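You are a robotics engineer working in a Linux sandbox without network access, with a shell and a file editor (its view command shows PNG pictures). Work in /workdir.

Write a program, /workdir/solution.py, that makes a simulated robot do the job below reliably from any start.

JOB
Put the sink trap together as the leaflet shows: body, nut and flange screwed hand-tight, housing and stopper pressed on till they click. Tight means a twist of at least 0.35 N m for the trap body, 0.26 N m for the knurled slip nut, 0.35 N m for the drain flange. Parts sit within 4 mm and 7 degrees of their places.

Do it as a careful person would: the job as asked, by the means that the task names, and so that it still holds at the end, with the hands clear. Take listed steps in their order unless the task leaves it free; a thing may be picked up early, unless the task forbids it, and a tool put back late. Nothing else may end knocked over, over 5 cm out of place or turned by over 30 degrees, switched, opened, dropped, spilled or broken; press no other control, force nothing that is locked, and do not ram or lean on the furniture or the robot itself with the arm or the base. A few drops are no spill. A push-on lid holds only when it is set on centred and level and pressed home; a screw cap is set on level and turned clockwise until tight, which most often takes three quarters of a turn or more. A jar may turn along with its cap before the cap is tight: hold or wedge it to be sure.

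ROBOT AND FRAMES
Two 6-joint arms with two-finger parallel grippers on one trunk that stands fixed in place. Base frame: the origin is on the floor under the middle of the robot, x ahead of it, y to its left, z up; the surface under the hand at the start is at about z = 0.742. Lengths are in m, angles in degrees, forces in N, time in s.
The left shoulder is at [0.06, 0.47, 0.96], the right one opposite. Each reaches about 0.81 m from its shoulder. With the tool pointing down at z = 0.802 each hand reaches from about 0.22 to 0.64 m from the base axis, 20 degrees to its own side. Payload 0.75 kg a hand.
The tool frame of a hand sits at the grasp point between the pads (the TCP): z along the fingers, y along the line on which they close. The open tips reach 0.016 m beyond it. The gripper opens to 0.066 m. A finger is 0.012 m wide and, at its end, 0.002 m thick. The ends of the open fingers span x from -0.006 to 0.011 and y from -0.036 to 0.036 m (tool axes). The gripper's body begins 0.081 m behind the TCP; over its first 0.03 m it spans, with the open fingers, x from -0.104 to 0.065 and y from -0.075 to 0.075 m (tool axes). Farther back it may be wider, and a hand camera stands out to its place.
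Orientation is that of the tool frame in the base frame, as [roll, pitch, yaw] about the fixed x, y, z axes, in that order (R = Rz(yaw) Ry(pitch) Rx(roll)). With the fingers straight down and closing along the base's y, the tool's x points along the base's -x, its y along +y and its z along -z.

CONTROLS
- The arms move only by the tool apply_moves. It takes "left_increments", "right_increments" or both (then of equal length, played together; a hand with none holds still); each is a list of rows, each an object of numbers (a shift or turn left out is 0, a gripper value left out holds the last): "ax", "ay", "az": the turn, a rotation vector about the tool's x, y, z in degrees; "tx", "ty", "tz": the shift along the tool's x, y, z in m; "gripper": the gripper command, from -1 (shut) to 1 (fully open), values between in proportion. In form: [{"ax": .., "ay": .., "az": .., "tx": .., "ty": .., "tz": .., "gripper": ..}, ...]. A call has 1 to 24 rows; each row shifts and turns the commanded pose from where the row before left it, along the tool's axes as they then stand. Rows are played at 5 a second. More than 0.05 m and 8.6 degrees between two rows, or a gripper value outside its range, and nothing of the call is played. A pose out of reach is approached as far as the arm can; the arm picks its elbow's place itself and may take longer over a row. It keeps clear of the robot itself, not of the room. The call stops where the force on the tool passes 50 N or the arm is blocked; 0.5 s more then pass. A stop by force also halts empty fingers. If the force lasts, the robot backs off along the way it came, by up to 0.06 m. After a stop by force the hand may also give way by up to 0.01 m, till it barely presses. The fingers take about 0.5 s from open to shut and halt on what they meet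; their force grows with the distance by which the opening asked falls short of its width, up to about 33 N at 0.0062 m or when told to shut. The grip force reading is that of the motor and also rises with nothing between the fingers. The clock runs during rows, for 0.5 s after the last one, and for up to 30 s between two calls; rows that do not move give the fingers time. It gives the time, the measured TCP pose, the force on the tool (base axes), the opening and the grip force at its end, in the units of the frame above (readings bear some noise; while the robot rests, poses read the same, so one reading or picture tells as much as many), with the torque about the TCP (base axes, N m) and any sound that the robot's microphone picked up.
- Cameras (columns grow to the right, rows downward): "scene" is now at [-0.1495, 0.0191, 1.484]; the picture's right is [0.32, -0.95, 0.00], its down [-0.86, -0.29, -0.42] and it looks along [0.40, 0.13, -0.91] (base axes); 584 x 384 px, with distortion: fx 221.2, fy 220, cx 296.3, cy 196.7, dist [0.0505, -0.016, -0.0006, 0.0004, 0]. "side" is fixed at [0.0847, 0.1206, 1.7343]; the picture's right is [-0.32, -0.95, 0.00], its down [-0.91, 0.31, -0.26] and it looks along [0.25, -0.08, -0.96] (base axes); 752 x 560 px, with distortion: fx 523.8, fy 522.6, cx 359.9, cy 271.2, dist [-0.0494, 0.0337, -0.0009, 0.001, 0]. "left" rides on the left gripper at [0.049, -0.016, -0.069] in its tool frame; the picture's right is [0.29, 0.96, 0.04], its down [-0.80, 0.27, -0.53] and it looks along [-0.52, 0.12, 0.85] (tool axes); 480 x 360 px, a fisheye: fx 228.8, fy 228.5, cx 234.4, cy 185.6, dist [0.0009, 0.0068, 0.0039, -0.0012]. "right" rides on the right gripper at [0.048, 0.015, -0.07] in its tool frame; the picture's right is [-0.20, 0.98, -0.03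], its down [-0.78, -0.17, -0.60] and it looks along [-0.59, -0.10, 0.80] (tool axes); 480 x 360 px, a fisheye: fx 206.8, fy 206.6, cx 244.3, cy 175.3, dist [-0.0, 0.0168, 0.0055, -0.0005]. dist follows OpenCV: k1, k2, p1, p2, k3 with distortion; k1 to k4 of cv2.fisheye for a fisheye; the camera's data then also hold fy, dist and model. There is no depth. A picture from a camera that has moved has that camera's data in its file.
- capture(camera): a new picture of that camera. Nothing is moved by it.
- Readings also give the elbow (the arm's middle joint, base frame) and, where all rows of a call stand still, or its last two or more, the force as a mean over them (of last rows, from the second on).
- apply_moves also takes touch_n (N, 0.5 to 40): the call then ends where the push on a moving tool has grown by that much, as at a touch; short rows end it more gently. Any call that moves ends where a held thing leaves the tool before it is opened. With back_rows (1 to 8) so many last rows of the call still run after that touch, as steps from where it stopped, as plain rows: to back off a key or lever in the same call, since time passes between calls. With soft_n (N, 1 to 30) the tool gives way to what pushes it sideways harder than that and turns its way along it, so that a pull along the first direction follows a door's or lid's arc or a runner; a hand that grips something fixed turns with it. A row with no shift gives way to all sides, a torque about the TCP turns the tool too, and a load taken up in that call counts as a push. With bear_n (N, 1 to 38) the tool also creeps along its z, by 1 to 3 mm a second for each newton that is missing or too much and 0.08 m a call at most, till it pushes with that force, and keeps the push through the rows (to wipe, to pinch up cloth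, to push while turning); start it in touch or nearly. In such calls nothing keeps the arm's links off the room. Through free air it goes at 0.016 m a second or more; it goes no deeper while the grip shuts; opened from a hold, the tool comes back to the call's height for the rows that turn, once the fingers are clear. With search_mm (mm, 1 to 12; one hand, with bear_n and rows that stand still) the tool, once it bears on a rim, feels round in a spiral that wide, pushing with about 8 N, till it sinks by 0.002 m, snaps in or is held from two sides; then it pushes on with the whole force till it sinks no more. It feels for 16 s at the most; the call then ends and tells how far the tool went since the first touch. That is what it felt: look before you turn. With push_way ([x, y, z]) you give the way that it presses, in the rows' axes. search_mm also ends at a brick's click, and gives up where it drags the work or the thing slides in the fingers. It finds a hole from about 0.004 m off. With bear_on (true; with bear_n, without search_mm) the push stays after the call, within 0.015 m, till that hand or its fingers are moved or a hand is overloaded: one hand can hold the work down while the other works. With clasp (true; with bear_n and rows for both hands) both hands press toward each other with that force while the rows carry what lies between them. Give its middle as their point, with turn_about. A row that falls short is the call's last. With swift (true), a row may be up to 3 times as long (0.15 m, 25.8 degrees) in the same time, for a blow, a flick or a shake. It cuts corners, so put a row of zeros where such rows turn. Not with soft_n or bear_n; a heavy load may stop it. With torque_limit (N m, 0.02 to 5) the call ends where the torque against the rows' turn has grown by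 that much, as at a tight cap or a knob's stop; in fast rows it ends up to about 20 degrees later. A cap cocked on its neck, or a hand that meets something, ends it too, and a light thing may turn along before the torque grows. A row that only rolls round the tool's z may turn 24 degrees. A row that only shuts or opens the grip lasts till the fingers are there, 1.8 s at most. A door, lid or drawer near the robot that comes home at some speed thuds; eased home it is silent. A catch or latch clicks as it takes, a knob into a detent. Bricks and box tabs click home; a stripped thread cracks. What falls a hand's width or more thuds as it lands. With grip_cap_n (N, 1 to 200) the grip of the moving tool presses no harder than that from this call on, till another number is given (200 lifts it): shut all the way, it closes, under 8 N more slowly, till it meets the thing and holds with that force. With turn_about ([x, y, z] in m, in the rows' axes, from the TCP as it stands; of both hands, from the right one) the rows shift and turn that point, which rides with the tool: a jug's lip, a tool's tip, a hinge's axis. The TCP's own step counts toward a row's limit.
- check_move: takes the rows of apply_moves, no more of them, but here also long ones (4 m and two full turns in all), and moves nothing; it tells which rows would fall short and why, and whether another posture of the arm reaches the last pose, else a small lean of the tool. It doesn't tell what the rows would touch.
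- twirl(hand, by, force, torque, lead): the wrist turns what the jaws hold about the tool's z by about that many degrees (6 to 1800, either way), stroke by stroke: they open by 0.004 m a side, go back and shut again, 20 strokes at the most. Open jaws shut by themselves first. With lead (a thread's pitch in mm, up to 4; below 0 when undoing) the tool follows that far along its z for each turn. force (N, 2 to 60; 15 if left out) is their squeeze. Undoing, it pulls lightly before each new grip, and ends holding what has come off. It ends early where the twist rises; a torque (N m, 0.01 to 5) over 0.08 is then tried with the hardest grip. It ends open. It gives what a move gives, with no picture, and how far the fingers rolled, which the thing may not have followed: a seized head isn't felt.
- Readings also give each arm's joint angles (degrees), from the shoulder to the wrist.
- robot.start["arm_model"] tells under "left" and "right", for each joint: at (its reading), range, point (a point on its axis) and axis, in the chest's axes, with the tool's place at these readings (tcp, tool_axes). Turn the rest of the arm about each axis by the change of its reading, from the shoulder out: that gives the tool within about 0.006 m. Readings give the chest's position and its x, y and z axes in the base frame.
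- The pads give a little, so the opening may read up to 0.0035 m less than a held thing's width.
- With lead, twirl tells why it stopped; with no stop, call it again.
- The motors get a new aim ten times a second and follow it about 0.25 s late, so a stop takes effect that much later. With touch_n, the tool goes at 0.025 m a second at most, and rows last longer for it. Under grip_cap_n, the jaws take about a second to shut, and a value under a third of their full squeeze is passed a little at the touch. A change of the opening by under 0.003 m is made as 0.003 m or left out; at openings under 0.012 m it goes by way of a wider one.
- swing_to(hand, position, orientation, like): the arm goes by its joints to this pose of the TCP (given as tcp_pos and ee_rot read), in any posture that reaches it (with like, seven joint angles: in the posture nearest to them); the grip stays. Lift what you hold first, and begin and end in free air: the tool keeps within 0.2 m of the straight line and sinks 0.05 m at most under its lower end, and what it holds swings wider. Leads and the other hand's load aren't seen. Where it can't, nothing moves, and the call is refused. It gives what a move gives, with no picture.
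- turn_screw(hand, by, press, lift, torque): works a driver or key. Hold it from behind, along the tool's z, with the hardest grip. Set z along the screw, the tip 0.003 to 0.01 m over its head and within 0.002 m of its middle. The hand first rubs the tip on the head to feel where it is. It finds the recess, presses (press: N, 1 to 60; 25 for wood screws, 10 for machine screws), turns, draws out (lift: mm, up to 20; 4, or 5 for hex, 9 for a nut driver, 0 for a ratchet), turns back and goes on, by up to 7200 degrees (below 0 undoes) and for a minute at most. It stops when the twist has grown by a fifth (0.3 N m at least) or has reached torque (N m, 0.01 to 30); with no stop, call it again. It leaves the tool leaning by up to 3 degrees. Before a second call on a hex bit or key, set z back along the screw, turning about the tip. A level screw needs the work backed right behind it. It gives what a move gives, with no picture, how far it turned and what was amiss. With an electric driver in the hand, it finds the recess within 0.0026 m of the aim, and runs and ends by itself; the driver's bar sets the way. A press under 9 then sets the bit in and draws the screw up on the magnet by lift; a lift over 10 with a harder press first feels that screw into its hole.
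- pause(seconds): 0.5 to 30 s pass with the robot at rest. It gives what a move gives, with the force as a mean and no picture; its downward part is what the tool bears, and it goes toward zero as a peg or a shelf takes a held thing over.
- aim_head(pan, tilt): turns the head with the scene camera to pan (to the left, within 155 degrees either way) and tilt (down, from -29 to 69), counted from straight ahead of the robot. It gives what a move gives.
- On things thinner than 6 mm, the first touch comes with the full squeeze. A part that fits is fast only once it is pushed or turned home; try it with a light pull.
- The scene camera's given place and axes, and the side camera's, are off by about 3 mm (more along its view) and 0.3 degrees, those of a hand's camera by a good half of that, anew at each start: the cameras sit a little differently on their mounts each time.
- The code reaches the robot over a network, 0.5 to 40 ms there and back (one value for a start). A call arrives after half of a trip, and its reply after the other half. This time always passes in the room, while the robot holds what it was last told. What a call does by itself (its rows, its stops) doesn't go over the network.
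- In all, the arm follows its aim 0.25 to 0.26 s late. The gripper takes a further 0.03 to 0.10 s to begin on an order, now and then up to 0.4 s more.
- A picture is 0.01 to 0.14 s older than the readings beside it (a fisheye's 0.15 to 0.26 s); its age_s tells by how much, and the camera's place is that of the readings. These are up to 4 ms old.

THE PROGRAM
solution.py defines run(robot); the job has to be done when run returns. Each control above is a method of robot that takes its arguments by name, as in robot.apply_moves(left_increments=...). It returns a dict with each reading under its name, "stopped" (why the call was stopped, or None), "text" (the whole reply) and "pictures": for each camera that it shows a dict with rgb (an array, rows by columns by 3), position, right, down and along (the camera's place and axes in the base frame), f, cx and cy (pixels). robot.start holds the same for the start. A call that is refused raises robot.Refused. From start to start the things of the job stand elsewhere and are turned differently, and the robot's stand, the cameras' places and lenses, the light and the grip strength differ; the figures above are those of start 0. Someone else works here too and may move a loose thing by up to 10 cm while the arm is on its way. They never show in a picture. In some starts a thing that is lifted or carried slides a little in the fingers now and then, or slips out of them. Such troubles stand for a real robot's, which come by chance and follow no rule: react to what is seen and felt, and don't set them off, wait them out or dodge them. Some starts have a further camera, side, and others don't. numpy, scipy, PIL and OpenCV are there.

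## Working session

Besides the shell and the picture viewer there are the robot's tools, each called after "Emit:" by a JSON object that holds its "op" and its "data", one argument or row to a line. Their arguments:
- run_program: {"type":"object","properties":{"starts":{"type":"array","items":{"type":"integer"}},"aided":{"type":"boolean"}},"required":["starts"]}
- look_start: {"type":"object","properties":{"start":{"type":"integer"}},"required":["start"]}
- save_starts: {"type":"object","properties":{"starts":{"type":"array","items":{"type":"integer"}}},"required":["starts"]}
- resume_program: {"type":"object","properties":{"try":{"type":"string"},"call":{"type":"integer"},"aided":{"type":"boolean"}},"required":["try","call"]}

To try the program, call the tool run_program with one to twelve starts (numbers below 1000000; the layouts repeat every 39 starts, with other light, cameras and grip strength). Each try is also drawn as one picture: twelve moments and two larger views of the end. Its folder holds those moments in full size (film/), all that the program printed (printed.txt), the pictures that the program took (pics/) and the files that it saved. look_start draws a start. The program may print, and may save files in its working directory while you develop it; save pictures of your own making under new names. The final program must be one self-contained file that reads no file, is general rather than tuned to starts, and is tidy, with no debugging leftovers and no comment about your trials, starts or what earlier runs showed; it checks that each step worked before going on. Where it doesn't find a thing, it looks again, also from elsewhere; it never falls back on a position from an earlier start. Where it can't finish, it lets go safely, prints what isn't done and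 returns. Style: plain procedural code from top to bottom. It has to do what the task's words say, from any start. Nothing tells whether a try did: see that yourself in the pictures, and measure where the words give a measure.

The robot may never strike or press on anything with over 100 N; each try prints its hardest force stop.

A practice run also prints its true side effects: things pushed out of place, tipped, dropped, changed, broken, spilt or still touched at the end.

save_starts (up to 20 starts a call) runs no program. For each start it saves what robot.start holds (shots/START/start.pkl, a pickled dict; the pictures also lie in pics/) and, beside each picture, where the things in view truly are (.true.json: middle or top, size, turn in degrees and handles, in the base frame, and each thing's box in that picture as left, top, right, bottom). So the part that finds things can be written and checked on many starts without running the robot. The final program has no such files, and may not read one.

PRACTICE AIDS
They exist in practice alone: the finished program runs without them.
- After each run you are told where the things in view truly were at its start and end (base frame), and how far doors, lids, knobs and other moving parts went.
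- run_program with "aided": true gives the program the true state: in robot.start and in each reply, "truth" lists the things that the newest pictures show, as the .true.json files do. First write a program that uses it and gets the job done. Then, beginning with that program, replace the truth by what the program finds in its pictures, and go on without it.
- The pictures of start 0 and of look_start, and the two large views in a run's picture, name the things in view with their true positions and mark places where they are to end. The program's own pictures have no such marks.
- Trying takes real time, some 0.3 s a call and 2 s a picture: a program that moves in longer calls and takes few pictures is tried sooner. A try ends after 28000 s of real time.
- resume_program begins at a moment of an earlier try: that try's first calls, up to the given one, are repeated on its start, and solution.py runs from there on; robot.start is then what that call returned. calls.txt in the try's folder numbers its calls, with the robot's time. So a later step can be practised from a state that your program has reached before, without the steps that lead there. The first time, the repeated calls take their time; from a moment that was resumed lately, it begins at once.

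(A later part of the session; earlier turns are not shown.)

View /workdir/tmp/a.png

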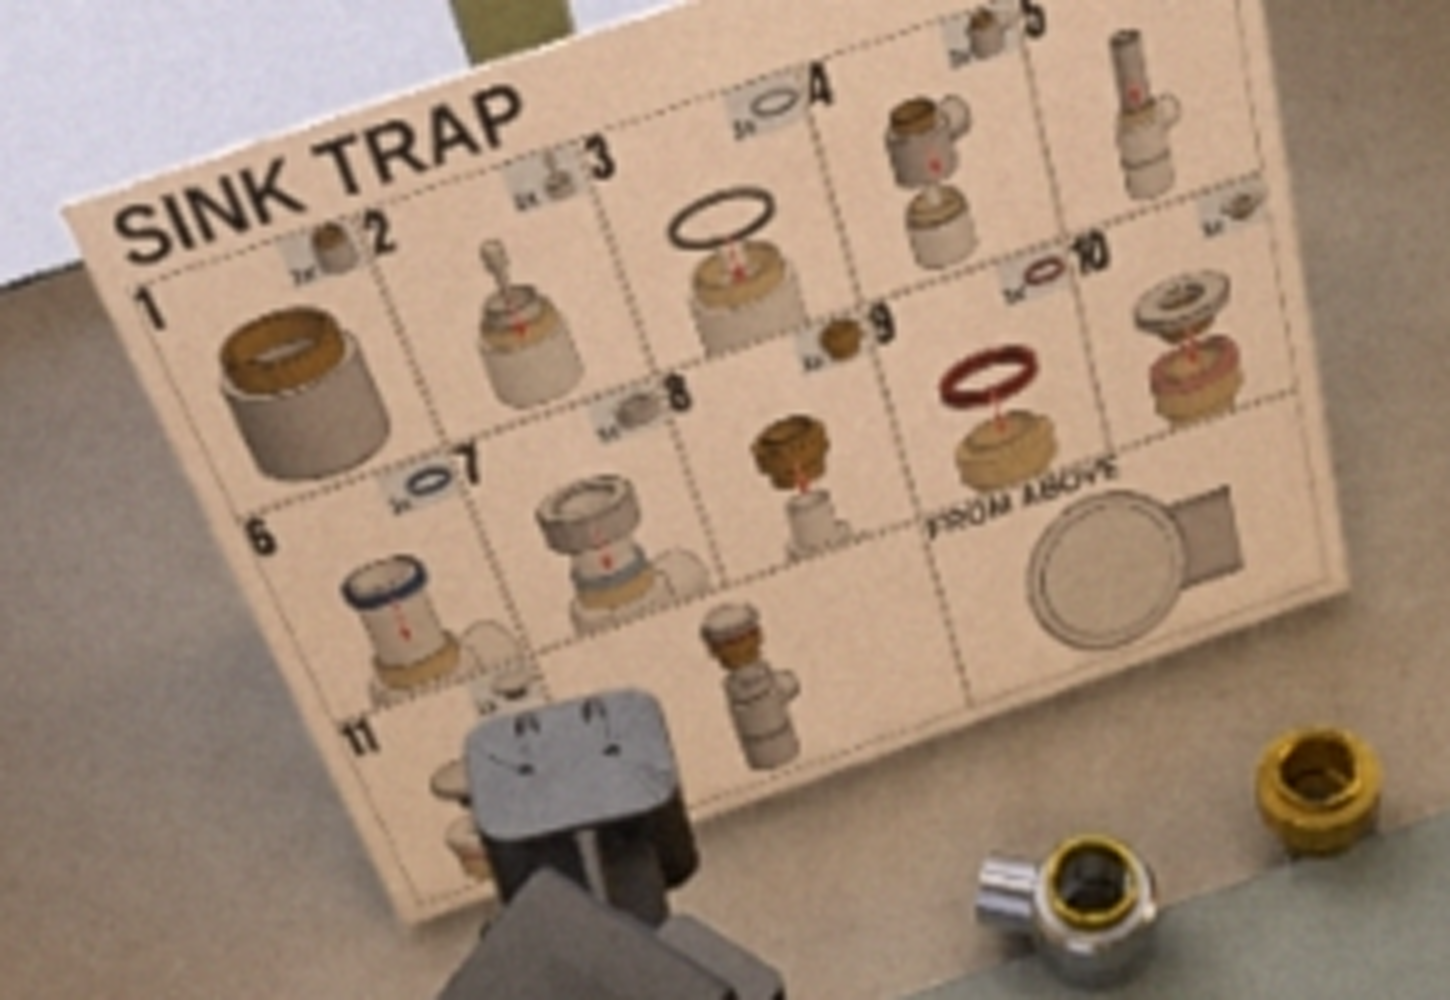

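View /workdir/tmp/b.png

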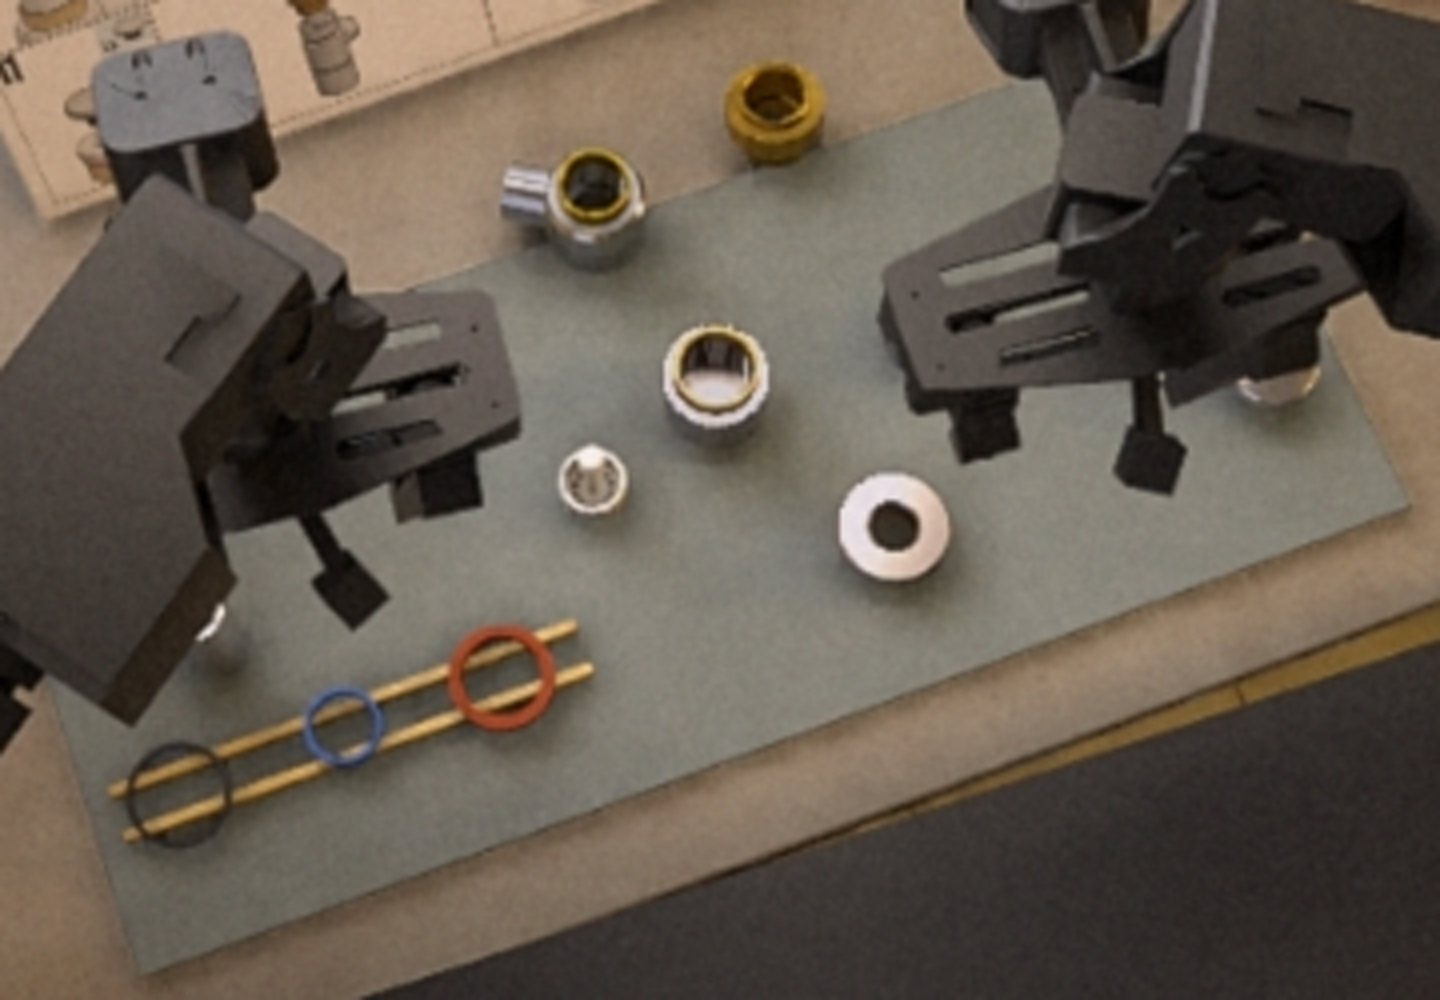

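View /workdir/tmp/c.png

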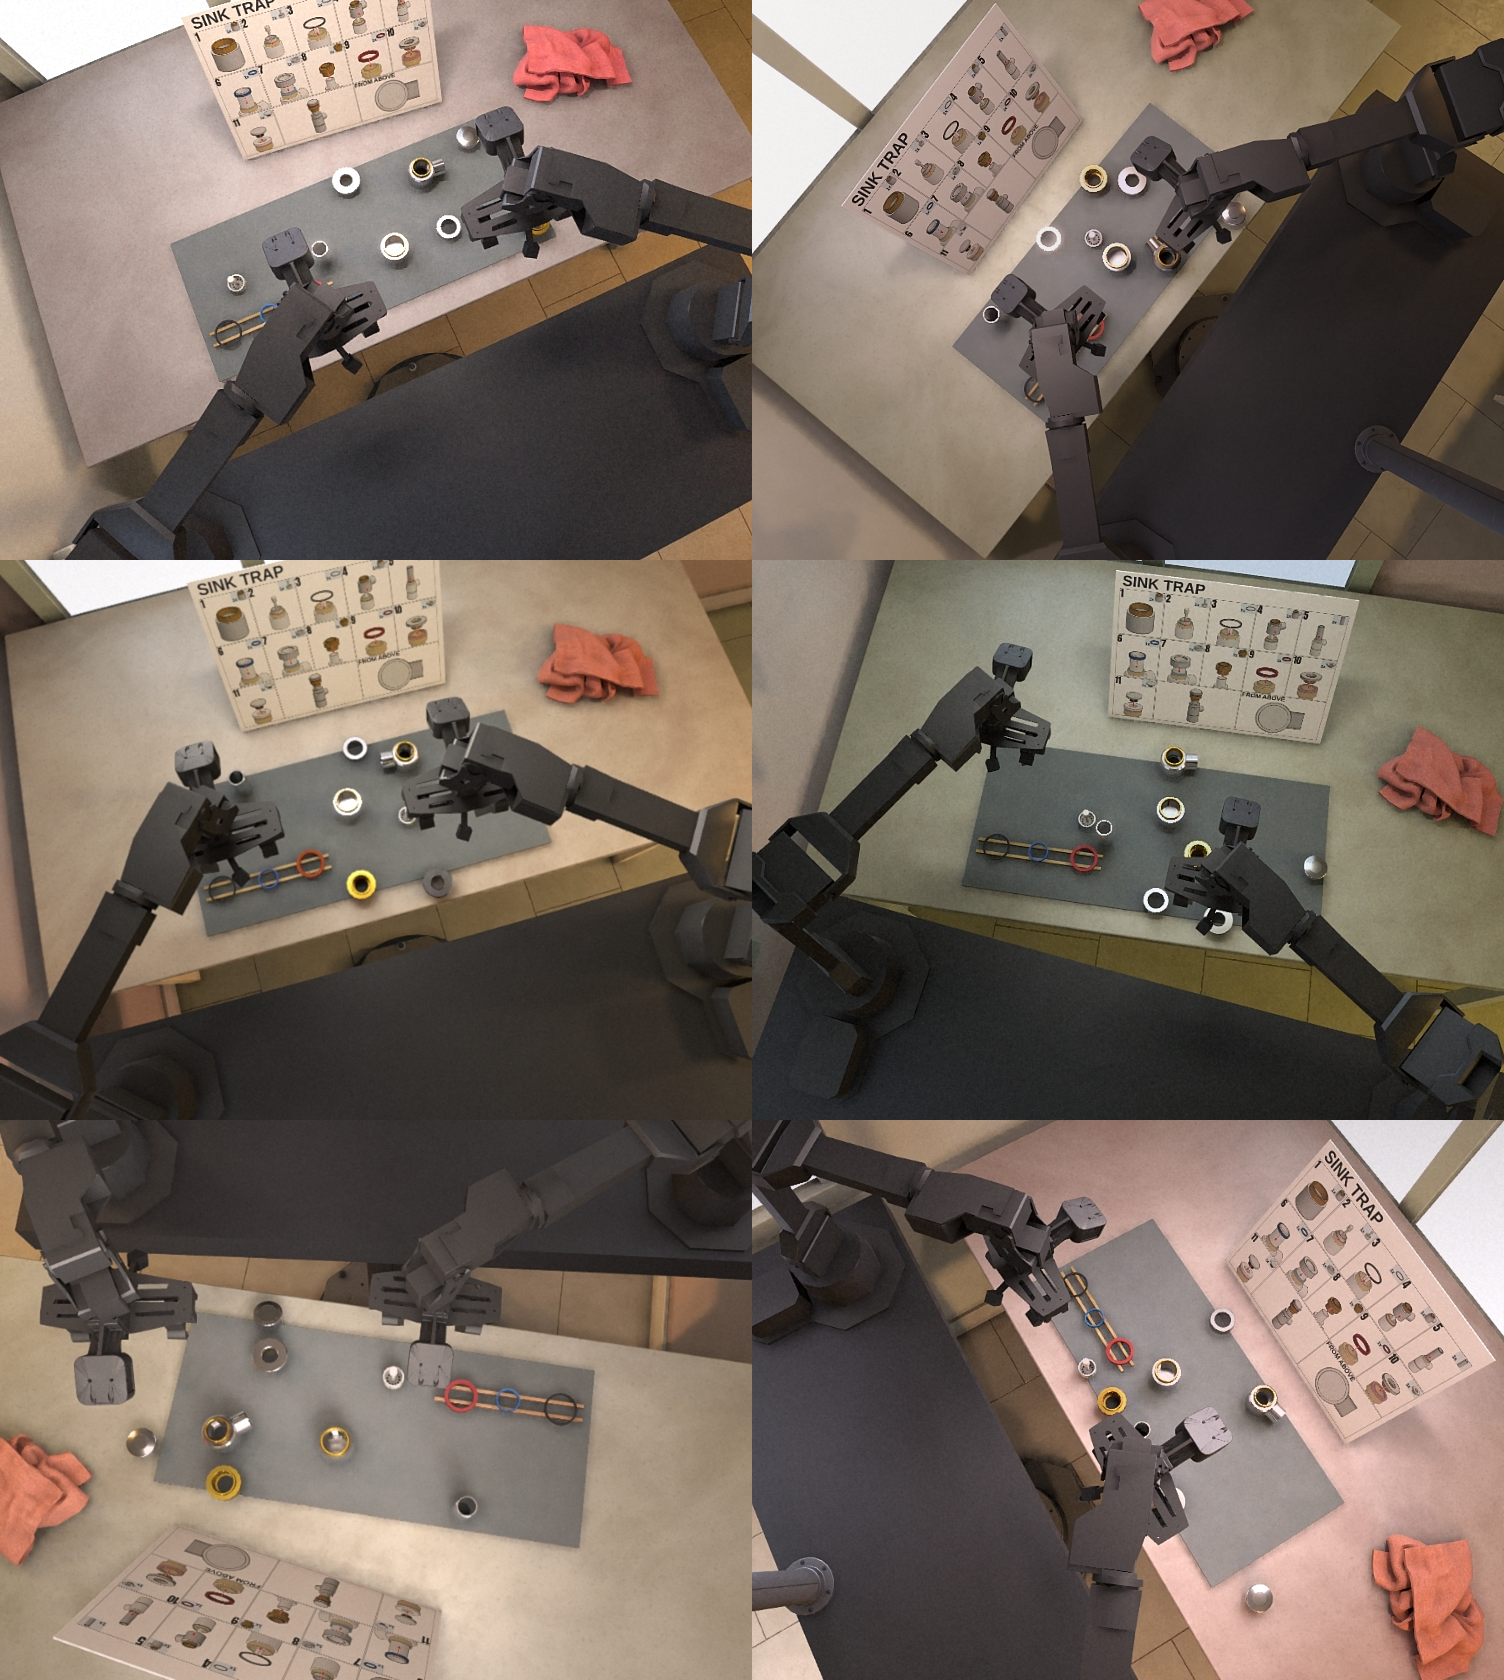

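```bash
cd /workdir && cat > tmp/tab.py <<'E'
import json,glob,pickle,numpy as np,collections
D=collections.defaultdict(dict)
for i in range(26):
    for f in glob.glob(f'shots/{i}/pics/*.true.json'):
        for t in json.load(open(f))['things']:
            D[t['name']][i]=t
for n,d in D.items():
    print(n)
    for i,t in sorted(d.items()):
        if i<14 or t['tilt']: print('  ',i,t['centre'],t['size'],t['yaw'],t['tilt'],t['foot_top_z'],{k:v for k,v in t.items() if k not in('name','centre','size','yaw','tilt','foot_top_z','box')} or '')
    c=np.array([t['centre'] for t in d.values()]); print('  range',c.min(0),c.max(0), np.array([t['size'] for t in d.values()]).min(0),np.array([t['size'] for t in d.values()]).max(0))
E
python3 tmp/tab.py
```

```text
trap cup
   0 [0.411, -0.026, 0.771] [0.05, 0.05, 0.049] -52.0 0 [0.747, 0.796] 
   1 [0.413, -0.04, 0.769] [0.051, 0.051, 0.049] 99.0 0 [0.745, 0.794] 
   2 [0.419, -0.024, 0.779] [0.057, 0.057, 0.055] -100.0 0 [0.751, 0.806] 
   3 [0.469, 0.057, 0.768] [0.051, 0.051, 0.049] 173.0 0 [0.743, 0.792] 
   4 [0.493, 0.056, 0.764] [0.05, 0.05, 0.048] -67.0 0 [0.74, 0.788] 
   5 [0.473, -0.094, 0.761] [0.052, 0.052, 0.05] -72.0 0 [0.736, 0.786] 
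   6 [0.478, 0.03, 0.78] [0.051, 0.051, 0.049] 74.0 0 [0.755, 0.804] 
   7 [0.53, 0.109, 0.762] [0.05, 0.05, 0.048] 174.0 0 [0.738, 0.786] 
   8 [0.364, 0.025, 0.766] [0.058, 0.058, 0.056] -126.0 0 [0.738, 0.794] 
   9 [0.458, -0.023, 0.768] [0.055, 0.055, 0.053] 16.0 0 [0.742, 0.795] 
   10 [0.48, 0.218, 0.771] [0.056, 0.056, 0.054] -33.0 0 [0.744, 0.798] 
   11 [0.524, 0.068, 0.764] [0.05, 0.05, 0.049] -4.0 0 [0.739, 0.788] 
   12 [0.463, -0.059, 0.771] [0.05, 0.05, 0.049] 96.0 0 [0.746, 0.795] 
   13 [0.52, -0.06, 0.777] [0.055, 0.055, 0.053] -99.0 0 [0.75, 0.803] 
  range [ 0.343 -0.094  0.761] [0.595 0.218 0.782] [0.05  0.05  0.048] [0.058 0.058 0.056]
hair strainer
   0 [0.386, 0.045, 0.773] [0.032, 0.032, 0.052] 58.0 0 [0.747, 0.799] 
   1 [0.474, 0.259, 0.771] [0.033, 0.033, 0.053] -78.0 0 [0.745, 0.798] 
   2 [0.484, -0.032, 0.781] [0.036, 0.036, 0.059] 93.0 0 [0.751, 0.81] 
   3 [0.421, -0.045, 0.77] [0.033, 0.033, 0.053] -40.0 0 [0.743, 0.796] 
   4 [0.443, 0.203, 0.766] [0.032, 0.032, 0.052] -42.0 0 [0.74, 0.792] 
   5 [0.36, -0.013, 0.763] [0.033, 0.033, 0.054] -67.0 0 [0.736, 0.79] 
   6 [0.361, 0.116, 0.782] [0.032, 0.032, 0.053] 56.0 0 [0.755, 0.808] 
   7 [0.481, 0.206, 0.764] [0.032, 0.032, 0.052] 156.0 0 [0.738, 0.79] 
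   8 [0.499, -0.007, 0.768] [0.037, 0.037, 0.06] -85.0 0 [0.738, 0.799] 
   9 [0.44, 0.189, 0.77] [0.035, 0.035, 0.057] -45.0 0 [0.742, 0.799] 
   10 [0.563, 0.342, 0.773] [0.036, 0.036, 0.058] 159.0 0 [0.744, 0.802] 
   11 [0.502, -0.01, 0.766] [0.032, 0.032, 0.052] 120.0 0 [0.739, 0.792] 
   12 [0.611, 0.069, 0.773] [0.032, 0.032, 0.052] 6.0 0 [0.746, 0.799] 
   13 [0.398, 0.061, 0.779] [0.035, 0.035, 0.057] -26.0 0 [0.75, 0.808] 
  range [ 0.283 -0.045  0.763] [0.611 0.342 0.784] [0.032 0.032 0.052] [0.037 0.037 0.06 ]
black gasket
   0 [0.302, 0.276, 0.756] [0.05, 0.05, 0.003] 116.0 0 [0.755, 0.758] 
   1 [0.392, 0.308, 0.753] [0.051, 0.051, 0.003] -85.0 0 [0.752, 0.755] 
   2 [0.4, 0.291, 0.76] [0.057, 0.057, 0.003] -69.0 0 [0.759, 0.762] 
   3 [0.376, 0.32, 0.753] [0.051, 0.051, 0.003] -92.0 0 [0.751, 0.754] 
   4 [0.35, 0.351, 0.75] [0.05, 0.05, 0.003] 95.0 0 [0.748, 0.751] 
   5 [0.399, 0.25, 0.745] [0.052, 0.052, 0.003] -99.0 0 [0.743, 0.746] 
   6 [0.42, 0.276, 0.764] [0.051, 0.051, 0.003] -110.0 0 [0.763, 0.766] 
   7 [0.351, 0.33, 0.747] [0.05, 0.05, 0.003] -109.0 0 [0.745, 0.748] 
   8 [0.386, 0.293, 0.747] [0.058, 0.058, 0.003] 72.0 0 [0.746, 0.749] 
   9 [0.384, 0.301, 0.751] [0.055, 0.055, 0.003] -93.0 0 [0.749, 0.752] 
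   10 [0.397, 0.423, 0.753] [0.056, 0.056, 0.003] 89.0 0 [0.752, 0.755] 
   11 [0.391, 0.282, 0.749] [0.05, 0.05, 0.003] 88.0 0 [0.747, 0.75] 
   12 [0.469, 0.254, 0.755] [0.05, 0.05, 0.003] -88.0 0 [0.754, 0.757] 
   13 [0.395, 0.319, 0.76] [0.055, 0.055, 0.003] -98.0 0 [0.758, 0.761] 
  range [0.302 0.25  0.745] [0.469 0.443 0.765] [0.05  0.05  0.003] [0.058 0.058 0.003]
inlet pipe
   0 [0.368, 0.24, 0.782] [0.03, 0.03, 0.07] 89.0 0 [0.747, 0.817] 
   1 [0.456, 0.088, 0.78] [0.03, 0.03, 0.071] -97.0 0 [0.745, 0.816] 
   2 [0.552, 0.211, 0.791] [0.034, 0.034, 0.079] -22.0 0 [0.751, 0.831] 
   3 [0.556, 0.24, 0.779] [0.03, 0.03, 0.071] 4.0 0 [0.743, 0.814] 
   4 [0.418, 0.16, 0.775] [0.03, 0.03, 0.069] 152.0 0 [0.74, 0.81] 
   5 [0.563, 0.1, 0.772] [0.031, 0.031, 0.072] 41.0 0 [0.736, 0.808] 
   6 [0.383, -0.044, 0.791] [0.03, 0.03, 0.071] -99.0 0 [0.755, 0.826] 
   7 [0.361, 0.079, 0.773] [0.03, 0.03, 0.07] 41.0 0 [0.738, 0.807] 
   8 [0.448, 0.115, 0.779] [0.035, 0.035, 0.081] 81.0 0 [0.738, 0.819] 
   9 [0.44, 0.081, 0.78] [0.033, 0.033, 0.077] -139.0 0 [0.742, 0.819] 
   10 [0.366, 0.148, 0.783] [0.033, 0.033, 0.078] 126.0 0 [0.744, 0.822] 
   11 [0.558, 0.205, 0.774] [0.03, 0.03, 0.07] -48.0 0 [0.739, 0.809] 
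   12 [0.616, 0.018, 0.782] [0.03, 0.03, 0.07] -67.0 0 [0.746, 0.817] 
   13 [0.588, 0.293, 0.789] [0.033, 0.033, 0.077] -47.0 0 [0.75, 0.827] 
  range [ 0.311 -0.044  0.772] [0.624 0.293 0.794] [0.03  0.03  0.069] [0.035 0.035 0.081]
blue slip washer
   0 [0.308, 0.193, 0.758] [0.036, 0.036, 0.006] -88.0 0 [0.755, 0.76] 
   1 [0.395, 0.222, 0.755] [0.037, 0.037, 0.006] 83.0 0 [0.752, 0.758] 
   2 [0.393, 0.201, 0.762] [0.041, 0.041, 0.006] 109.0 0 [0.759, 0.765] 
   3 [0.373, 0.232, 0.754] [0.037, 0.037, 0.006] 101.0 0 [0.751, 0.757] 
   4 [0.36, 0.272, 0.751] [0.036, 0.036, 0.006] -87.0 0 [0.748, 0.754] 
   5 [0.389, 0.167, 0.746] [0.037, 0.037, 0.006] -112.0 0 [0.743, 0.749] 
   6 [0.42, 0.196, 0.766] [0.037, 0.037, 0.006] 104.0 0 [0.763, 0.769] 
   7 [0.353, 0.243, 0.748] [0.036, 0.036, 0.006] 96.0 0 [0.745, 0.751] 
   8 [0.379, 0.207, 0.749] [0.042, 0.042, 0.006] 104.0 0 [0.746, 0.752] 
   9 [0.38, 0.212, 0.752] [0.04, 0.04, 0.006] 78.0 0 [0.749, 0.755] 
   10 [0.39, 0.335, 0.755] [0.041, 0.041, 0.006] 71.0 0 [0.752, 0.758] 
   11 [0.385, 0.197, 0.75] [0.036, 0.036, 0.006] 99.0 0 [0.747, 0.753] 
   12 [0.47, 0.17, 0.757] [0.036, 0.036, 0.006] 90.0 0 [0.754, 0.76] 
   13 [0.388, 0.228, 0.761] [0.04, 0.04, 0.006] 69.0 0 [0.758, 0.764] 
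  range [0.308 0.167 0.746] [0.47  0.353 0.766] [0.036 0.036 0.006] [0.042 0.042 0.006]
red basin seal
   0 [0.308, 0.115, 0.758] [0.05, 0.05, 0.007] 96.0 0 [0.755, 0.761] 
   1 [0.394, 0.13, 0.755] [0.051, 0.051, 0.007] 81.0 0 [0.752, 0.759] 
   2 [0.385, 0.122, 0.762] [0.057, 0.057, 0.007] -94.0 0 [0.759, 0.766] 
   3 [0.38, 0.151, 0.754] [0.051, 0.051, 0.007] -94.0 0 [0.751, 0.758] 
   4 [0.37, 0.187, 0.751] [0.05, 0.05, 0.006] 111.0 0 [0.748, 0.755] 
   5 [0.386, 0.094, 0.747] [0.052, 0.052, 0.007] 92.0 0 [0.743, 0.75] 
   6 [0.429, 0.114, 0.766] [0.051, 0.051, 0.007] 109.0 0 [0.763, 0.77] 
   7 [0.359, 0.154, 0.749] [0.05, 0.05, 0.007] -76.0 0 [0.745, 0.752] 
   8 [0.378, 0.122, 0.75] [0.058, 0.058, 0.008] 87.0 0 [0.746, 0.753] 
   9 [0.378, 0.134, 0.753] [0.055, 0.055, 0.007] -93.0 0 [0.749, 0.757] 
   10 [0.407, 0.248, 0.756] [0.056, 0.056, 0.007] 93.0 0 [0.752, 0.759] 
   11 [0.37, 0.118, 0.751] [0.05, 0.05, 0.007] 82.0 0 [0.747, 0.754] 
   12 [0.454, 0.086, 0.757] [0.05, 0.05, 0.007] -92.0 0 [0.754, 0.761] 
   13 [0.401, 0.141, 0.762] [0.055, 0.055, 0.007] 96.0 0 [0.758, 0.765] 
  range [0.308 0.086 0.747] [0.454 0.274 0.767] [0.05  0.05  0.006] [0.058 0.058 0.008]
trap body
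   0 [0.524, 0.009, 0.773] [0.05, 0.069, 0.052] -30.0 0 [0.747, 0.799] 
   1 [0.53, -0.158, 0.771] [0.051, 0.071, 0.053] 175.0 0 [0.745, 0.798] 
   2 [0.345, -0.085, 0.781] [0.057, 0.079, 0.059] -104.0 0 [0.751, 0.81] 
   3 [0.533, -0.061, 0.77] [0.051, 0.071, 0.053] -4.0 0 [0.743, 0.796] 
   4 [0.595, 0.065, 0.766] [0.05, 0.069, 0.052] -165.0 0 [0.74, 0.792] 
   5 [0.46, -0.261, 0.763] [0.052, 0.071, 0.054] 32.0 0 [0.736, 0.79] 
   6 [0.604, -0.106, 0.782] [0.051, 0.07, 0.053] -165.0 0 [0.755, 0.808] 
   7 [0.535, -0.027, 0.764] [0.05, 0.069, 0.052] -83.0 0 [0.738, 0.79] 
   8 [0.54, -0.11, 0.768] [0.058, 0.08, 0.06] -159.0 0 [0.738, 0.799] 
   9 [0.537, 0.034, 0.77] [0.055, 0.076, 0.057] 153.0 0 [0.742, 0.799] 
   10 [0.531, 0.045, 0.773] [0.056, 0.078, 0.058] -31.0 0 [0.744, 0.802] 
   11 [0.53, -0.247, 0.766] [0.05, 0.07, 0.052] -38.0 0 [0.739, 0.792] 
   12 [0.614, -0.137, 0.773] [0.05, 0.07, 0.052] 12.0 0 [0.746, 0.799] 
   13 [0.583, -0.046, 0.779] [0.055, 0.076, 0.057] -179.0 0 [0.75, 0.808] 
   25 [0.327, -0.006, 0.766] [0.05, 0.07, 0.052] -130.0 8 [0.734, 0.798] 
  range [ 0.298 -0.261  0.763] [0.614 0.158 0.784] [0.05  0.069 0.052] [0.058 0.08  0.06 ]
knurled slip nut
   0 [0.409, -0.14, 0.756] [0.046, 0.046, 0.017] -90.0 0 [0.747, 0.764] 
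   1 [0.412, -0.152, 0.753] [0.047, 0.047, 0.017] 96.0 0 [0.745, 0.762] 
   2 [0.561, 0.022, 0.761] [0.052, 0.052, 0.019] 38.0 0 [0.751, 0.77] 
   3 [0.577, 0.015, 0.752] [0.047, 0.047, 0.017] 119.0 0 [0.743, 0.76] 
   4 [0.327, 0.041, 0.749] [0.046, 0.046, 0.017] -107.0 0 [0.74, 0.757] 
   5 [0.265, -0.219, 0.743] [0.048, 0.048, 0.017] -146.0 11 [0.728, 0.758] 
   6 [0.626, 0.071, 0.764] [0.047, 0.047, 0.017] -98.0 0 [0.755, 0.772] 
   7 [0.297, -0.176, 0.745] [0.046, 0.046, 0.017] -27.0 11 [0.73, 0.759] 
   8 [0.3, -0.148, 0.748] [0.054, 0.054, 0.019] 178.0 0 [0.738, 0.758] 
   9 [0.298, -0.08, 0.751] [0.051, 0.051, 0.018] 124.0 0 [0.742, 0.76] 
   10 [0.323, -0.039, 0.753] [0.052, 0.052, 0.019] -92.0 0 [0.744, 0.763] 
   11 [0.418, -0.157, 0.748] [0.046, 0.046, 0.017] -98.0 0 [0.739, 0.756] 
   12 [0.39, -0.076, 0.755] [0.046, 0.046, 0.017] 68.0 0 [0.746, 0.763] 
   13 [0.443, -0.067, 0.759] [0.051, 0.051, 0.018] 154.0 0 [0.75, 0.769] 
   21 [0.305, 0.07, 0.749] [0.048, 0.048, 0.017] -6.0 10 [0.736, 0.762] 
  range [ 0.265 -0.287  0.743] [0.626 0.071 0.764] [0.046 0.046 0.017] [0.054 0.054 0.019]
brass drain housing
   0 [0.543, -0.103, 0.763] [0.05, 0.05, 0.036] -96.0 10 [0.74, 0.785] 
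   1 [0.351, -0.307, 0.763] [0.051, 0.051, 0.037] -160.0 0 [0.745, 0.782] 
   2 [0.553, -0.133, 0.772] [0.057, 0.057, 0.041] 160.0 0 [0.751, 0.792] 
   3 [0.316, 0.072, 0.762] [0.051, 0.051, 0.037] 29.0 0 [0.743, 0.78] 
   4 [0.426, -0.012, 0.758] [0.05, 0.05, 0.036] -40.0 0 [0.74, 0.776] 
   5 [0.54, -0.257, 0.755] [0.052, 0.052, 0.037] 100.0 0 [0.736, 0.773] 
   6 [0.368, 0.034, 0.774] [0.051, 0.051, 0.037] 138.0 0 [0.755, 0.792] 
   7 [0.409, -0.267, 0.756] [0.05, 0.05, 0.036] -72.0 0 [0.738, 0.774] 
   8 [0.548, -0.266, 0.759] [0.058, 0.058, 0.042] 67.0 0 [0.738, 0.78] 
   9 [0.563, -0.235, 0.762] [0.055, 0.055, 0.04] 77.0 0 [0.742, 0.782] 
   10 [0.593, 0.162, 0.764] [0.056, 0.056, 0.041] -59.0 0 [0.744, 0.785] 
   11 [0.315, -0.191, 0.758] [0.05, 0.05, 0.036] -52.0 0 [0.739, 0.776] 
   12 [0.385, -0.199, 0.765] [0.05, 0.05, 0.036] -145.0 0 [0.746, 0.783] 
   13 [0.408, -0.241, 0.77] [0.055, 0.055, 0.04] 156.0 0 [0.75, 0.79] 
  range [ 0.315 -0.323  0.755] [0.632 0.162 0.775] [0.05  0.05  0.036] [0.058 0.058 0.042]
drain flange
   0 [0.318, -0.085, 0.757] [0.054, 0.054, 0.02] 48.0 0 [0.747, 0.767] 
   1 [0.577, -0.009, 0.755] [0.055, 0.055, 0.02] -96.0 0 [0.745, 0.765] 
   2 [0.487, -0.179, 0.762] [0.061, 0.061, 0.022] -21.0 0 [0.751, 0.773] 
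   3 [0.285, -0.064, 0.747] [0.055, 0.055, 0.02] 36.0 0 [0.737, 0.757] 
   4 [0.321, -0.075, 0.75] [0.054, 0.054, 0.019] -47.0 0 [0.74, 0.76] 
   5 [0.334, -0.208, 0.746] [0.056, 0.056, 0.02] -24.0 0 [0.736, 0.756] 
   6 [0.367, -0.168, 0.765] [0.055, 0.055, 0.02] -171.0 0 [0.755, 0.775] 
   7 [0.396, -0.088, 0.747] [0.054, 0.054, 0.02] 105.0 0 [0.738, 0.757] 
   8 [0.377, -0.077, 0.75] [0.063, 0.063, 0.023] 38.0 0 [0.738, 0.761] 
   9 [0.359, -0.185, 0.752] [0.06, 0.06, 0.022] -81.0 0 [0.742, 0.763] 
   10 [0.609, -0.092, 0.755] [0.06, 0.06, 0.022] -86.0 0 [0.744, 0.766] 
   11 [0.281, -0.107, 0.749] [0.054, 0.054, 0.02] 173.0 0 [0.739, 0.759] 
   12 [0.489, -0.142, 0.756] [0.054, 0.054, 0.02] -159.0 0 [0.746, 0.766] 
   13 [0.335, -0.152, 0.761] [0.059, 0.059, 0.021] 175.0 0 [0.75, 0.772] 
  range [ 0.281 -0.208  0.746] [0.609 0.027 0.766] [0.054 0.054 0.019] [0.063 0.063 0.023]
pop-up stopper
   0 [0.338, -0.29, 0.76] [0.045, 0.045, 0.025] 163.0 0 [0.747, 0.772] 
   1 [0.564, -0.265, 0.757] [0.046, 0.046, 0.026] 59.0 0 [0.745, 0.77] 
   2 [0.271, -0.243, 0.76] [0.051, 0.051, 0.029] -157.0 0 [0.746, 0.774] 
   3 [0.445, -0.314, 0.75] [0.046, 0.046, 0.026] 37.0 0 [0.737, 0.763] 
   4 [0.459, -0.225, 0.753] [0.044, 0.044, 0.025] 34.0 0 [0.74, 0.765] 
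   5 [0.483, -0.393, 0.743] [0.046, 0.046, 0.026] 84.0 0 [0.73, 0.756] 
   6 [0.416, -0.381, 0.762] [0.045, 0.045, 0.025] 32.0 0 [0.749, 0.775] 
   7 [0.54, -0.143, 0.75] [0.045, 0.045, 0.025] -65.0 0 [0.738, 0.763] 
   8 [0.292, -0.247, 0.753] [0.052, 0.052, 0.029] 22.0 0 [0.738, 0.767] 
   9 [0.273, -0.206, 0.75] [0.049, 0.049, 0.028] 30.0 0 [0.736, 0.764] 
   10 [0.35, -0.127, 0.758] [0.05, 0.05, 0.028] -105.0 0 [0.744, 0.772] 
   11 [0.472, -0.318, 0.752] [0.045, 0.045, 0.025] -4.0 0 [0.739, 0.765] 
   12 [0.561, -0.299, 0.759] [0.045, 0.045, 0.025] 79.0 0 [0.746, 0.772] 
   13 [0.323, 0.019, 0.764] [0.049, 0.049, 0.028] 169.0 0 [0.75, 0.778] 
   15 [0.254, -0.226, 0.766] [0.051, 0.051, 0.029] -92.0 52 [0.734, 0.798] 
  range [ 0.254 -0.393  0.743] [0.598 0.019 0.769] [0.044 0.044 0.025] [0.052 0.052 0.029]
plumbing board
   0 [0.38, -0.004, 0.748] [0.655, 0.282, 0.013] -88.0 0 [0.742, 0.755] 
   1 [0.459, 0.007, 0.746] [0.699, 0.289, 0.013] -90.0 0 [0.739, 0.752] 
   2 [0.442, -0.003, 0.752] [0.677, 0.278, 0.013] -94.0 0 [0.746, 0.759] 
   3 [0.443, 0.036, 0.744] [0.662, 0.283, 0.014] -90.0 0 [0.737, 0.751] 
   4 [0.449, 0.083, 0.741] [0.656, 0.294, 0.014] -83.0 0 [0.734, 0.748] 
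   5 [0.435, -0.032, 0.737] [0.654, 0.282, 0.013] -96.0 0 [0.73, 0.743] 
   6 [0.492, 0.001, 0.756] [0.655, 0.279, 0.013] -89.0 0 [0.749, 0.763] 
   7 [0.433, 0.04, 0.739] [0.681, 0.278, 0.014] -87.0 0 [0.732, 0.745] 
   8 [0.44, -0.001, 0.739] [0.668, 0.293, 0.013] -93.0 0 [0.732, 0.746] 
   9 [0.438, 0.016, 0.743] [0.646, 0.282, 0.013] -93.0 0 [0.736, 0.749] 
   10 [0.467, 0.14, 0.745] [0.652, 0.299, 0.014] -89.0 0 [0.738, 0.752] 
   11 [0.429, -0.007, 0.74] [0.662, 0.3, 0.014] -96.0 0 [0.733, 0.747] 
   12 [0.515, -0.035, 0.747] [0.658, 0.297, 0.013] -96.0 0 [0.741, 0.754] 
   13 [0.45, 0.026, 0.751] [0.66, 0.3, 0.014] -93.0 0 [0.744, 0.758] 
  range [ 0.38  -0.035  0.737] [0.515 0.151 0.756] [0.646 0.278 0.013] [0.699 0.3   0.014]
sink trap leaflet
   2 [0.754, -0.028, 0.878] [0.42, 0.193, 0.265] -91.0 0 [0.746, 1.011] 
   5 [0.747, -0.153, 0.863] [0.42, 0.193, 0.265] -105.0 0 [0.73, 0.995] 
   11 [0.744, -0.015, 0.866] [0.42, 0.193, 0.265] -101.0 0 [0.733, 0.999] 
  range [ 0.741 -0.153  0.863] [0.805 0.191 0.878] [0.42  0.193 0.265] [0.42  0.193 0.265]
coral towelTraceback (most recent call last):
  File "/workdir/tmp/tab.py", line 10, in <module>
    if i<14 or t['tilt']: print('  ',i,t['centre'],t['size'],t['yaw'],t['tilt'],t['foot_top_z'],{k:v for k,v in t.items() if k not in('name','centre','size','yaw','tilt','foot_top_z','box')} or '')
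                                                   ~^^^^^^^^
KeyError: 'size'
```

```bash
cd /workdir && cat > tmp/tab2.py <<'E'
import json,glob,pickle,numpy as np
from scipy.spatial.transform import Rotation as Ro
np.set_printoptions(precision=3,suppress=True,linewidth=200)
for i in range(12):
    s=pickle.load(open(f'shots/{i}/start.pkl','rb'))
    P=s['pictures']
    print(i,'head',s['head pan, tilt'],'scene',P['scene']['position'],P['scene']['f'],P['scene']['rgb'].shape,'side',P['side']['position'],P['side']['f'])
    for h in('left','right'):
        R=Ro.from_euler('xyz',s[h+'_ee_rot'],degrees=True).as_matrix();p=np.array(s[h+'_tcp_pos'])
        c=P[h]
        print('   ',h,p,R.T@(c['position']-p),R.T@c['along'],R.T@c['right'],c['f'],c['model'],c['rgb'].shape)
E
python3 tmp/tab2.py
```

```text
0 head [18.5, 65.0] scene [-0.149  0.019  1.484] 221.2 (384, 584, 3) side [0.085 0.121 1.734] 523.8
    left [0.311 0.168 1.061] [ 0.049 -0.016 -0.069] [-0.518  0.123  0.846] [0.29  0.956 0.038] 228.8 fisheye (360, 480, 3)
    right [ 0.271 -0.097  1.058] [ 0.048  0.014 -0.071] [-0.59  -0.096  0.802] [-0.197  0.98  -0.028] 206.8 fisheye (360, 480, 3)
1 head [-11.8, 50.1] scene [-0.132 -0.016  1.502] 257.2 (384, 584, 3) side [0.176 0.053 1.78 ] 556.0
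    left [0.269 0.108 1.063] [ 0.053 -0.014 -0.072] [-0.527  0.132  0.84 ] [0.281 0.959 0.026] 215.1 fisheye (360, 480, 3)
    right [ 0.307 -0.173  1.069] [ 0.052  0.012 -0.074] [-0.592 -0.128  0.795] [-0.231  0.973 -0.016] 204.6 fisheye (360, 480, 3)
2 head [-7.8, 47.4] scene [-0.128 -0.011  1.506] 306.1 (384, 584, 3) side [0.32  0.072 1.76 ] 478.6
    left [0.391 0.143 0.977] [ 0.055 -0.015 -0.074] [-0.604  0.219  0.766] [ 0.216  0.97  -0.107] 225.2 fisheye (360, 480, 3)
    right [ 0.331 -0.12   1.016] [ 0.05   0.013 -0.072] [-0.527 -0.071  0.847] [-0.231  0.971 -0.062] 201.8 fisheye (360, 480, 3)
3 head [9.2, 57.4] scene [-0.138  0.011  1.493] 231.7 (384, 584, 3) side [0.163 0.08  1.758] 558.4
    left [0.355 0.219 1.032] [ 0.053 -0.012 -0.073] [-0.617  0.17   0.768] [ 0.197  0.979 -0.058] 222.2 fisheye (360, 480, 3)
    right [ 0.344 -0.074  1.012] [ 0.047  0.01  -0.073] [-0.611 -0.132  0.78 ] [-0.208  0.978  0.003] 220.9 fisheye (360, 480, 3)
4 head [-4.1, 57.2] scene [-0.138 -0.005  1.493] 273.5 (384, 584, 3) side [0.032 0.002 2.072] 746.8
    left [0.418 0.309 1.052] [ 0.053 -0.012 -0.071] [-0.56   0.151  0.815] [0.3   0.954 0.03 ] 214.6 fisheye (360, 480, 3)
    right [ 0.283 -0.057  1.049] [ 0.056  0.015 -0.076] [-0.625 -0.214  0.75 ] [-0.249  0.966  0.069] 207.6 fisheye (360, 480, 3)
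5 head [-5.9, 64.6] scene [-0.146 -0.006  1.484] 225.7 (384, 584, 3) side [ 0.66  -0.004  1.783] 685.2
    left [0.35  0.034 0.959] [ 0.045 -0.01  -0.069] [-0.55   0.152  0.821] [0.277 0.961 0.007] 220.4 fisheye (360, 480, 3)
    right [ 0.406 -0.296  1.043] [ 0.046  0.014 -0.07 ] [-0.586 -0.181  0.79 ] [-0.205  0.976  0.071] 209.8 fisheye (360, 480, 3)
6 head [-5.4, 54.4] scene [-0.135 -0.007  1.496] 288.2 (384, 584, 3) side [ 0.271 -0.206  1.781] 576.9
    left [0.318 0.154 1.042] [ 0.048 -0.018 -0.073] [-0.533  0.185  0.826] [ 0.206  0.975 -0.085] 230.3 fisheye (360, 480, 3)
    right [ 0.32  -0.149  1.041] [ 0.053  0.013 -0.071] [-0.602 -0.178  0.778] [-0.191  0.979  0.076] 227.5 fisheye (360, 480, 3)
7 head [18.8, 60.8] scene [-0.145  0.021  1.489] 234.4 (384, 584, 3) side [ 0.14  -0.014  1.779] 582.6
    left [0.357 0.217 1.047] [ 0.049 -0.007 -0.07 ] [-0.568  0.178  0.803] [0.332 0.943 0.026] 236.0 fisheye (360, 480, 3)
    right [ 0.328 -0.131  1.013] [ 0.053  0.019 -0.073] [-0.507 -0.13   0.852] [-0.29   0.957 -0.026] 215.2 fisheye (360, 480, 3)
8 head [-6.8, 42.7] scene [-0.124 -0.01   1.512] 256.9 (384, 584, 3) side [0.45  0.023 1.786] 650.4
    left [0.334 0.112 1.032] [ 0.046 -0.016 -0.07 ] [-0.646  0.136  0.751] [ 0.173  0.985 -0.029] 216.9 fisheye (360, 480, 3)
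    right [ 0.31  -0.168  1.08 ] [ 0.049  0.007 -0.072] [-0.526 -0.19   0.829] [-0.208  0.974  0.091] 217.7 fisheye (360, 480, 3)
9 head [-3.8, 56.9] scene [-0.137 -0.005  1.493] 254.7 (384, 584, 3) side [0.18  0.218 1.728] 494.8
    left [0.26  0.128 1.085] [ 0.05  -0.015 -0.072] [-0.557  0.089  0.826] [0.247 0.967 0.062] 220.1 fisheye (360, 480, 3)
    right [ 0.263 -0.118  1.078] [ 0.054  0.01  -0.073] [-0.618 -0.154  0.771] [-0.202  0.979  0.033] 219.1 fisheye (360, 480, 3)
10 head [29.9, 62.3] scene [-0.151  0.032  1.487] 240.0 (384, 584, 3) side [0.063 0.132 2.088] 710.6
    left [0.331 0.361 1.058] [ 0.05  -0.008 -0.07 ] [-0.498  0.189  0.846] [ 0.268  0.962 -0.057] 226.0 fisheye (360, 480, 3)
    right [ 0.351 -0.022  0.969] [ 0.055  0.012 -0.076] [-0.582 -0.189  0.791] [-0.262  0.964  0.038] 214.0 fisheye (360, 480, 3)
11 head [-10.1, 57.4] scene [-0.139 -0.012  1.493] 303.7 (384, 584, 3) side [0.586 0.236 2.093] 732.1
    left [0.379 0.175 0.997] [ 0.055 -0.011 -0.073] [-0.61   0.225  0.76 ] [ 0.342  0.94  -0.004] 206.8 fisheye (360, 480, 3)
    right [ 0.39  -0.214  1.008] [ 0.046  0.012 -0.074] [-0.549 -0.215  0.808] [-0.245  0.965  0.091] 209.0 fisheye (360, 480, 3)
```

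Emit:
{"op": "look_start", "data": {
  "start": 15
}}

```text
t: 0.0
left_tcp_pos: [0.3064, 0.1768, 1.0781]
left_ee_rot: [179.3, -0.6, 179.8]
left_wrist_force: [0.6, -0.8, 0.0]
left_moment: [-0.04, -0.04, -0.03]
left_finger_gap: 0.0659
left_gripper_force: 0.0
left_joint angles: [50.0, 5.3, 0.0, 79.9, 0.0, 95.7, 49.7]
left_elbow: [0.116, 0.403, 1.253]
right_tcp_pos: [0.3428, -0.0807, 1.0237]
right_ee_rot: [-179.3, -0.5, -179.7]
right_wrist_force: [-0.7, 0.2, 0.4]
right_moment: [-0.03, 0.0, -0.02]
right_finger_gap: 0.0659
right_gripper_force: 0.1
right_joint angles: [54.0, 26.0, 0.0, 60.2, 0.0, 94.7, 53.7]
right_elbow: [0.169, -0.3201, 1.203]
chest position: [-0.0001, -0.0001, 0.9601]
chest axes: [[1.0, -0.0001, 0.0], [0.0001, 1.0, 0.0], [0.0, 0.0, 1.0]]
head pan, tilt: [14.3, 47.1]
pictures: runs/003_start15/pics/000_scene.png, runs/003_start15/pics/000_right.png, runs/003_start15/pics/000_left.png, runs/003_start15/pics/000_side.png
```

```bash
cd /workdir && cat > solution.py <<'E'
import time, pickle, os, sys
import numpy as np
from scipy.spatial.transform import Rotation as Ro
def run(robot):
    print(os.getcwd(), os.cpu_count())
    print([a for a in dir(robot) if not a.startswith('_')])
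    print(robot.start.keys())
    def show(tag,f,**k):
        t=time.time()
        try:
            r=f(**k)
        except robot.Refused as e:
            print(tag,'REFUSED',e); return
        print('==',tag,round(time.time()-t,2),list(r.keys()),list(r.get('pictures',{}).keys()))
        print(r['text'])
        return r
    show('move',robot.apply_moves,left_increments=[{'tz':0.01}]*5)
    show('move',robot.apply_moves,left_increments=[{'tz':0.0}]*2)
    r=show('cap',robot.capture,camera='left')
    print(r.get('truth'))
    show('pause',robot.pause,seconds=1)
    show('head',robot.aim_head,pan=0,tilt=50)
    show('check',robot.check_move,left_increments=[{'tz':0.1}]*2)
    show('twirl',robot.twirl,hand='right',by=90,lead=2)
E
```

```text
(no output)
```

Emit:
{"op": "run_program", "data": {
  "starts": [0],
  "aided": true
}}

```text
start 0: the program ran to its end; ended at 10 s after 7 calls; force stops 0; side effects: none; picture: runs/004_start0/film.png
truly, at the start (base frame, m): trap cup middle [0.411, -0.026, 0.771], turned -52.0 degrees; hair strainer middle [0.386, 0.045, 0.773], turned 58.0 degrees; black gasket middle [0.302, 0.276, 0.756], turned 116.0 degrees; inlet pipe middle [0.368, 0.24, 0.782], turned 89.0 degrees; blue slip washer middle [0.308, 0.193, 0.758], turned -88.0 degrees; red basin seal middle [0.308, 0.115, 0.758], turned 96.0 degrees; trap body middle [0.524, 0.009, 0.773], turned -30.0 degrees; knurled slip nut middle [0.409, -0.14, 0.756], turned -90.0 degrees; brass drain housing middle [0.543, -0.103, 0.763], turned -96.0 degrees; drain flange middle [0.318, -0.085, 0.757], turned 48.0 degrees; pop-up stopper middle [0.338, -0.29, 0.76], turned 163.0 degrees; plumbing board middle [0.38, -0.004, 0.748], turned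 -88.0 degrees
truly, at the end (base frame, m): trap cup middle [0.411, -0.026, 0.771], turned -52.0 degrees; hair strainer middle [0.386, 0.045, 0.773], turned 58.0 degrees; black gasket middle [0.302, 0.276, 0.756], turned 116.0 degrees; inlet pipe middle [0.368, 0.24, 0.782], turned 89.0 degrees; blue slip washer middle [0.308, 0.193, 0.758], turned -88.0 degrees; red basin seal middle [0.308, 0.115, 0.758], turned 96.0 degrees; trap body middle [0.524, 0.009, 0.773], turned -30.0 degrees; knurled slip nut middle [0.409, -0.14, 0.756], turned -90.0 degrees; brass drain housing middle [0.543, -0.103, 0.763], turned -96.0 degrees; drain flange middle [0.318, -0.085, 0.757], turned 48.0 degrees; pop-up stopper middle [0.338, -0.29, 0.76], turned 163.0 degrees; plumbing board middle [0.38, -0.004, 0.748], turned -88.0 degrees
wrist_force', 'left_moment', 'left_finger_gap', 'left_gripper_force', 'left_joint angles', 'left_elbow', 'right_tcp_pos', 'right_ee_rot', 'right_wrist_force', 'right_moment', 'right_finger_gap', 'right_gripper_force', 'right_joint angles', 'right_elbow', 'chest position', 'chest axes', 'head pan, tilt', 'truth', 'pictures'] []
t: 5.4
left_tcp_pos: [0.3106, 0.1681, 1.0139]
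left_ee_rot: [179.5, -0.3, 179.8]
left_wrist_force: [1.0, -0.8, 2.0]
left_moment: [0.08, 0.12, 0.03]
left_finger_gap: 0.066
left_gripper_force: 0.0
left_joint angles: [50.3, 7.2, 0.0, 89.9, 0.0, 83.6, 50.1]
left_elbow: [0.122, 0.3959, 1.2499]
right_tcp_pos: [0.2716, -0.0969, 1.0585]
right_ee_rot: [-179.3, -0.4, -179.8]
right_wrist_force: [-0.7, -0.3, -0.1]
right_moment: [0.07, -0.04, 0.01]
right_finger_gap: 0.066
right_gripper_force: 0.0
right_joint angles: [60.4, 14.5, 0.0, 71.2, 0.0, 95.2, 60.2]
right_elbow: [0.1261, -0.355, 1.2361]
chest position: [0.0001, 0.0001, 0.9601]
chest axes: [[1.0, 0.0, 0.0], [0.0, 1.0, 0.0], [0.0, 0.0, 1.0]]
head pan, tilt: [0.0, 50.0]
== check 0.23 ['stopped', 'text', 'every row is in reach', 'truth', 'pictures'] []
every row is in reach
== twirl 2.54 ['stopped', 'text', 't', 'left_tcp_pos', 'left_ee_rot', 'left_wrist_force', 'left_mean force', 'left_moment', 'left_finger_gap', 'left_gripper_force', 'left_joint angles', 'left_elbow', 'right_tcp_pos', 'right_ee_rot', 'right_wrist_force', 'right_mean force', 'right_moment', 'right_finger_gap', 'right_gripper_force', 'right_joint angles', 'right_elbow', 'chest position', 'chest axes', 'head pan, tilt', 'fingers rolled', 'strokes', 'truth', 'pictures'] []
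t: 10.5
left_tcp_pos: [0.3106, 0.1681, 1.0139]
left_ee_rot: [179.5, -0.3, 179.8]
left_wrist_force: [0.7, -0.7, 2.2]
left_mean force: [0.83, -0.78, 1.74]
left_moment: [0.09, 0.09, -0.01]
left_finger_gap: 0.066
left_gripper_force: 0.0
left_joint angles: [50.3, 7.2, 0.0, 89.9, 0.0, 83.6, 50.1]
left_elbow: [0.122, 0.3959, 1.2499]
right_tcp_pos: [0.2716, -0.0969, 1.0585]
right_ee_rot: [-179.3, -0.4, -179.8]
right_wrist_force: [-0.7, 0.1, -1.0]
right_mean force: [-0.05, -0.11, -0.11]
right_moment: [0.0, -0.05, -0.02]
right_finger_gap: 0.0
right_gripper_force: 18.9
right_joint angles: [60.4, 14.5, 0.0, 71.2, 0.0, 95.2, 60.2]
right_elbow: [0.1261, -0.355, 1.2361]
chest position: [0.0001, 0.0001, 0.9601]
chest axes: [[1.0, 0.0, 0.0], [0.0, 1.0, 0.0], [0.0, 0.0, 1.0]]
head pan, tilt: [0.0, 50.0]
fingers rolled: 0.0
strokes: 0
stopped: the jaws are shut, and hold nothing
```

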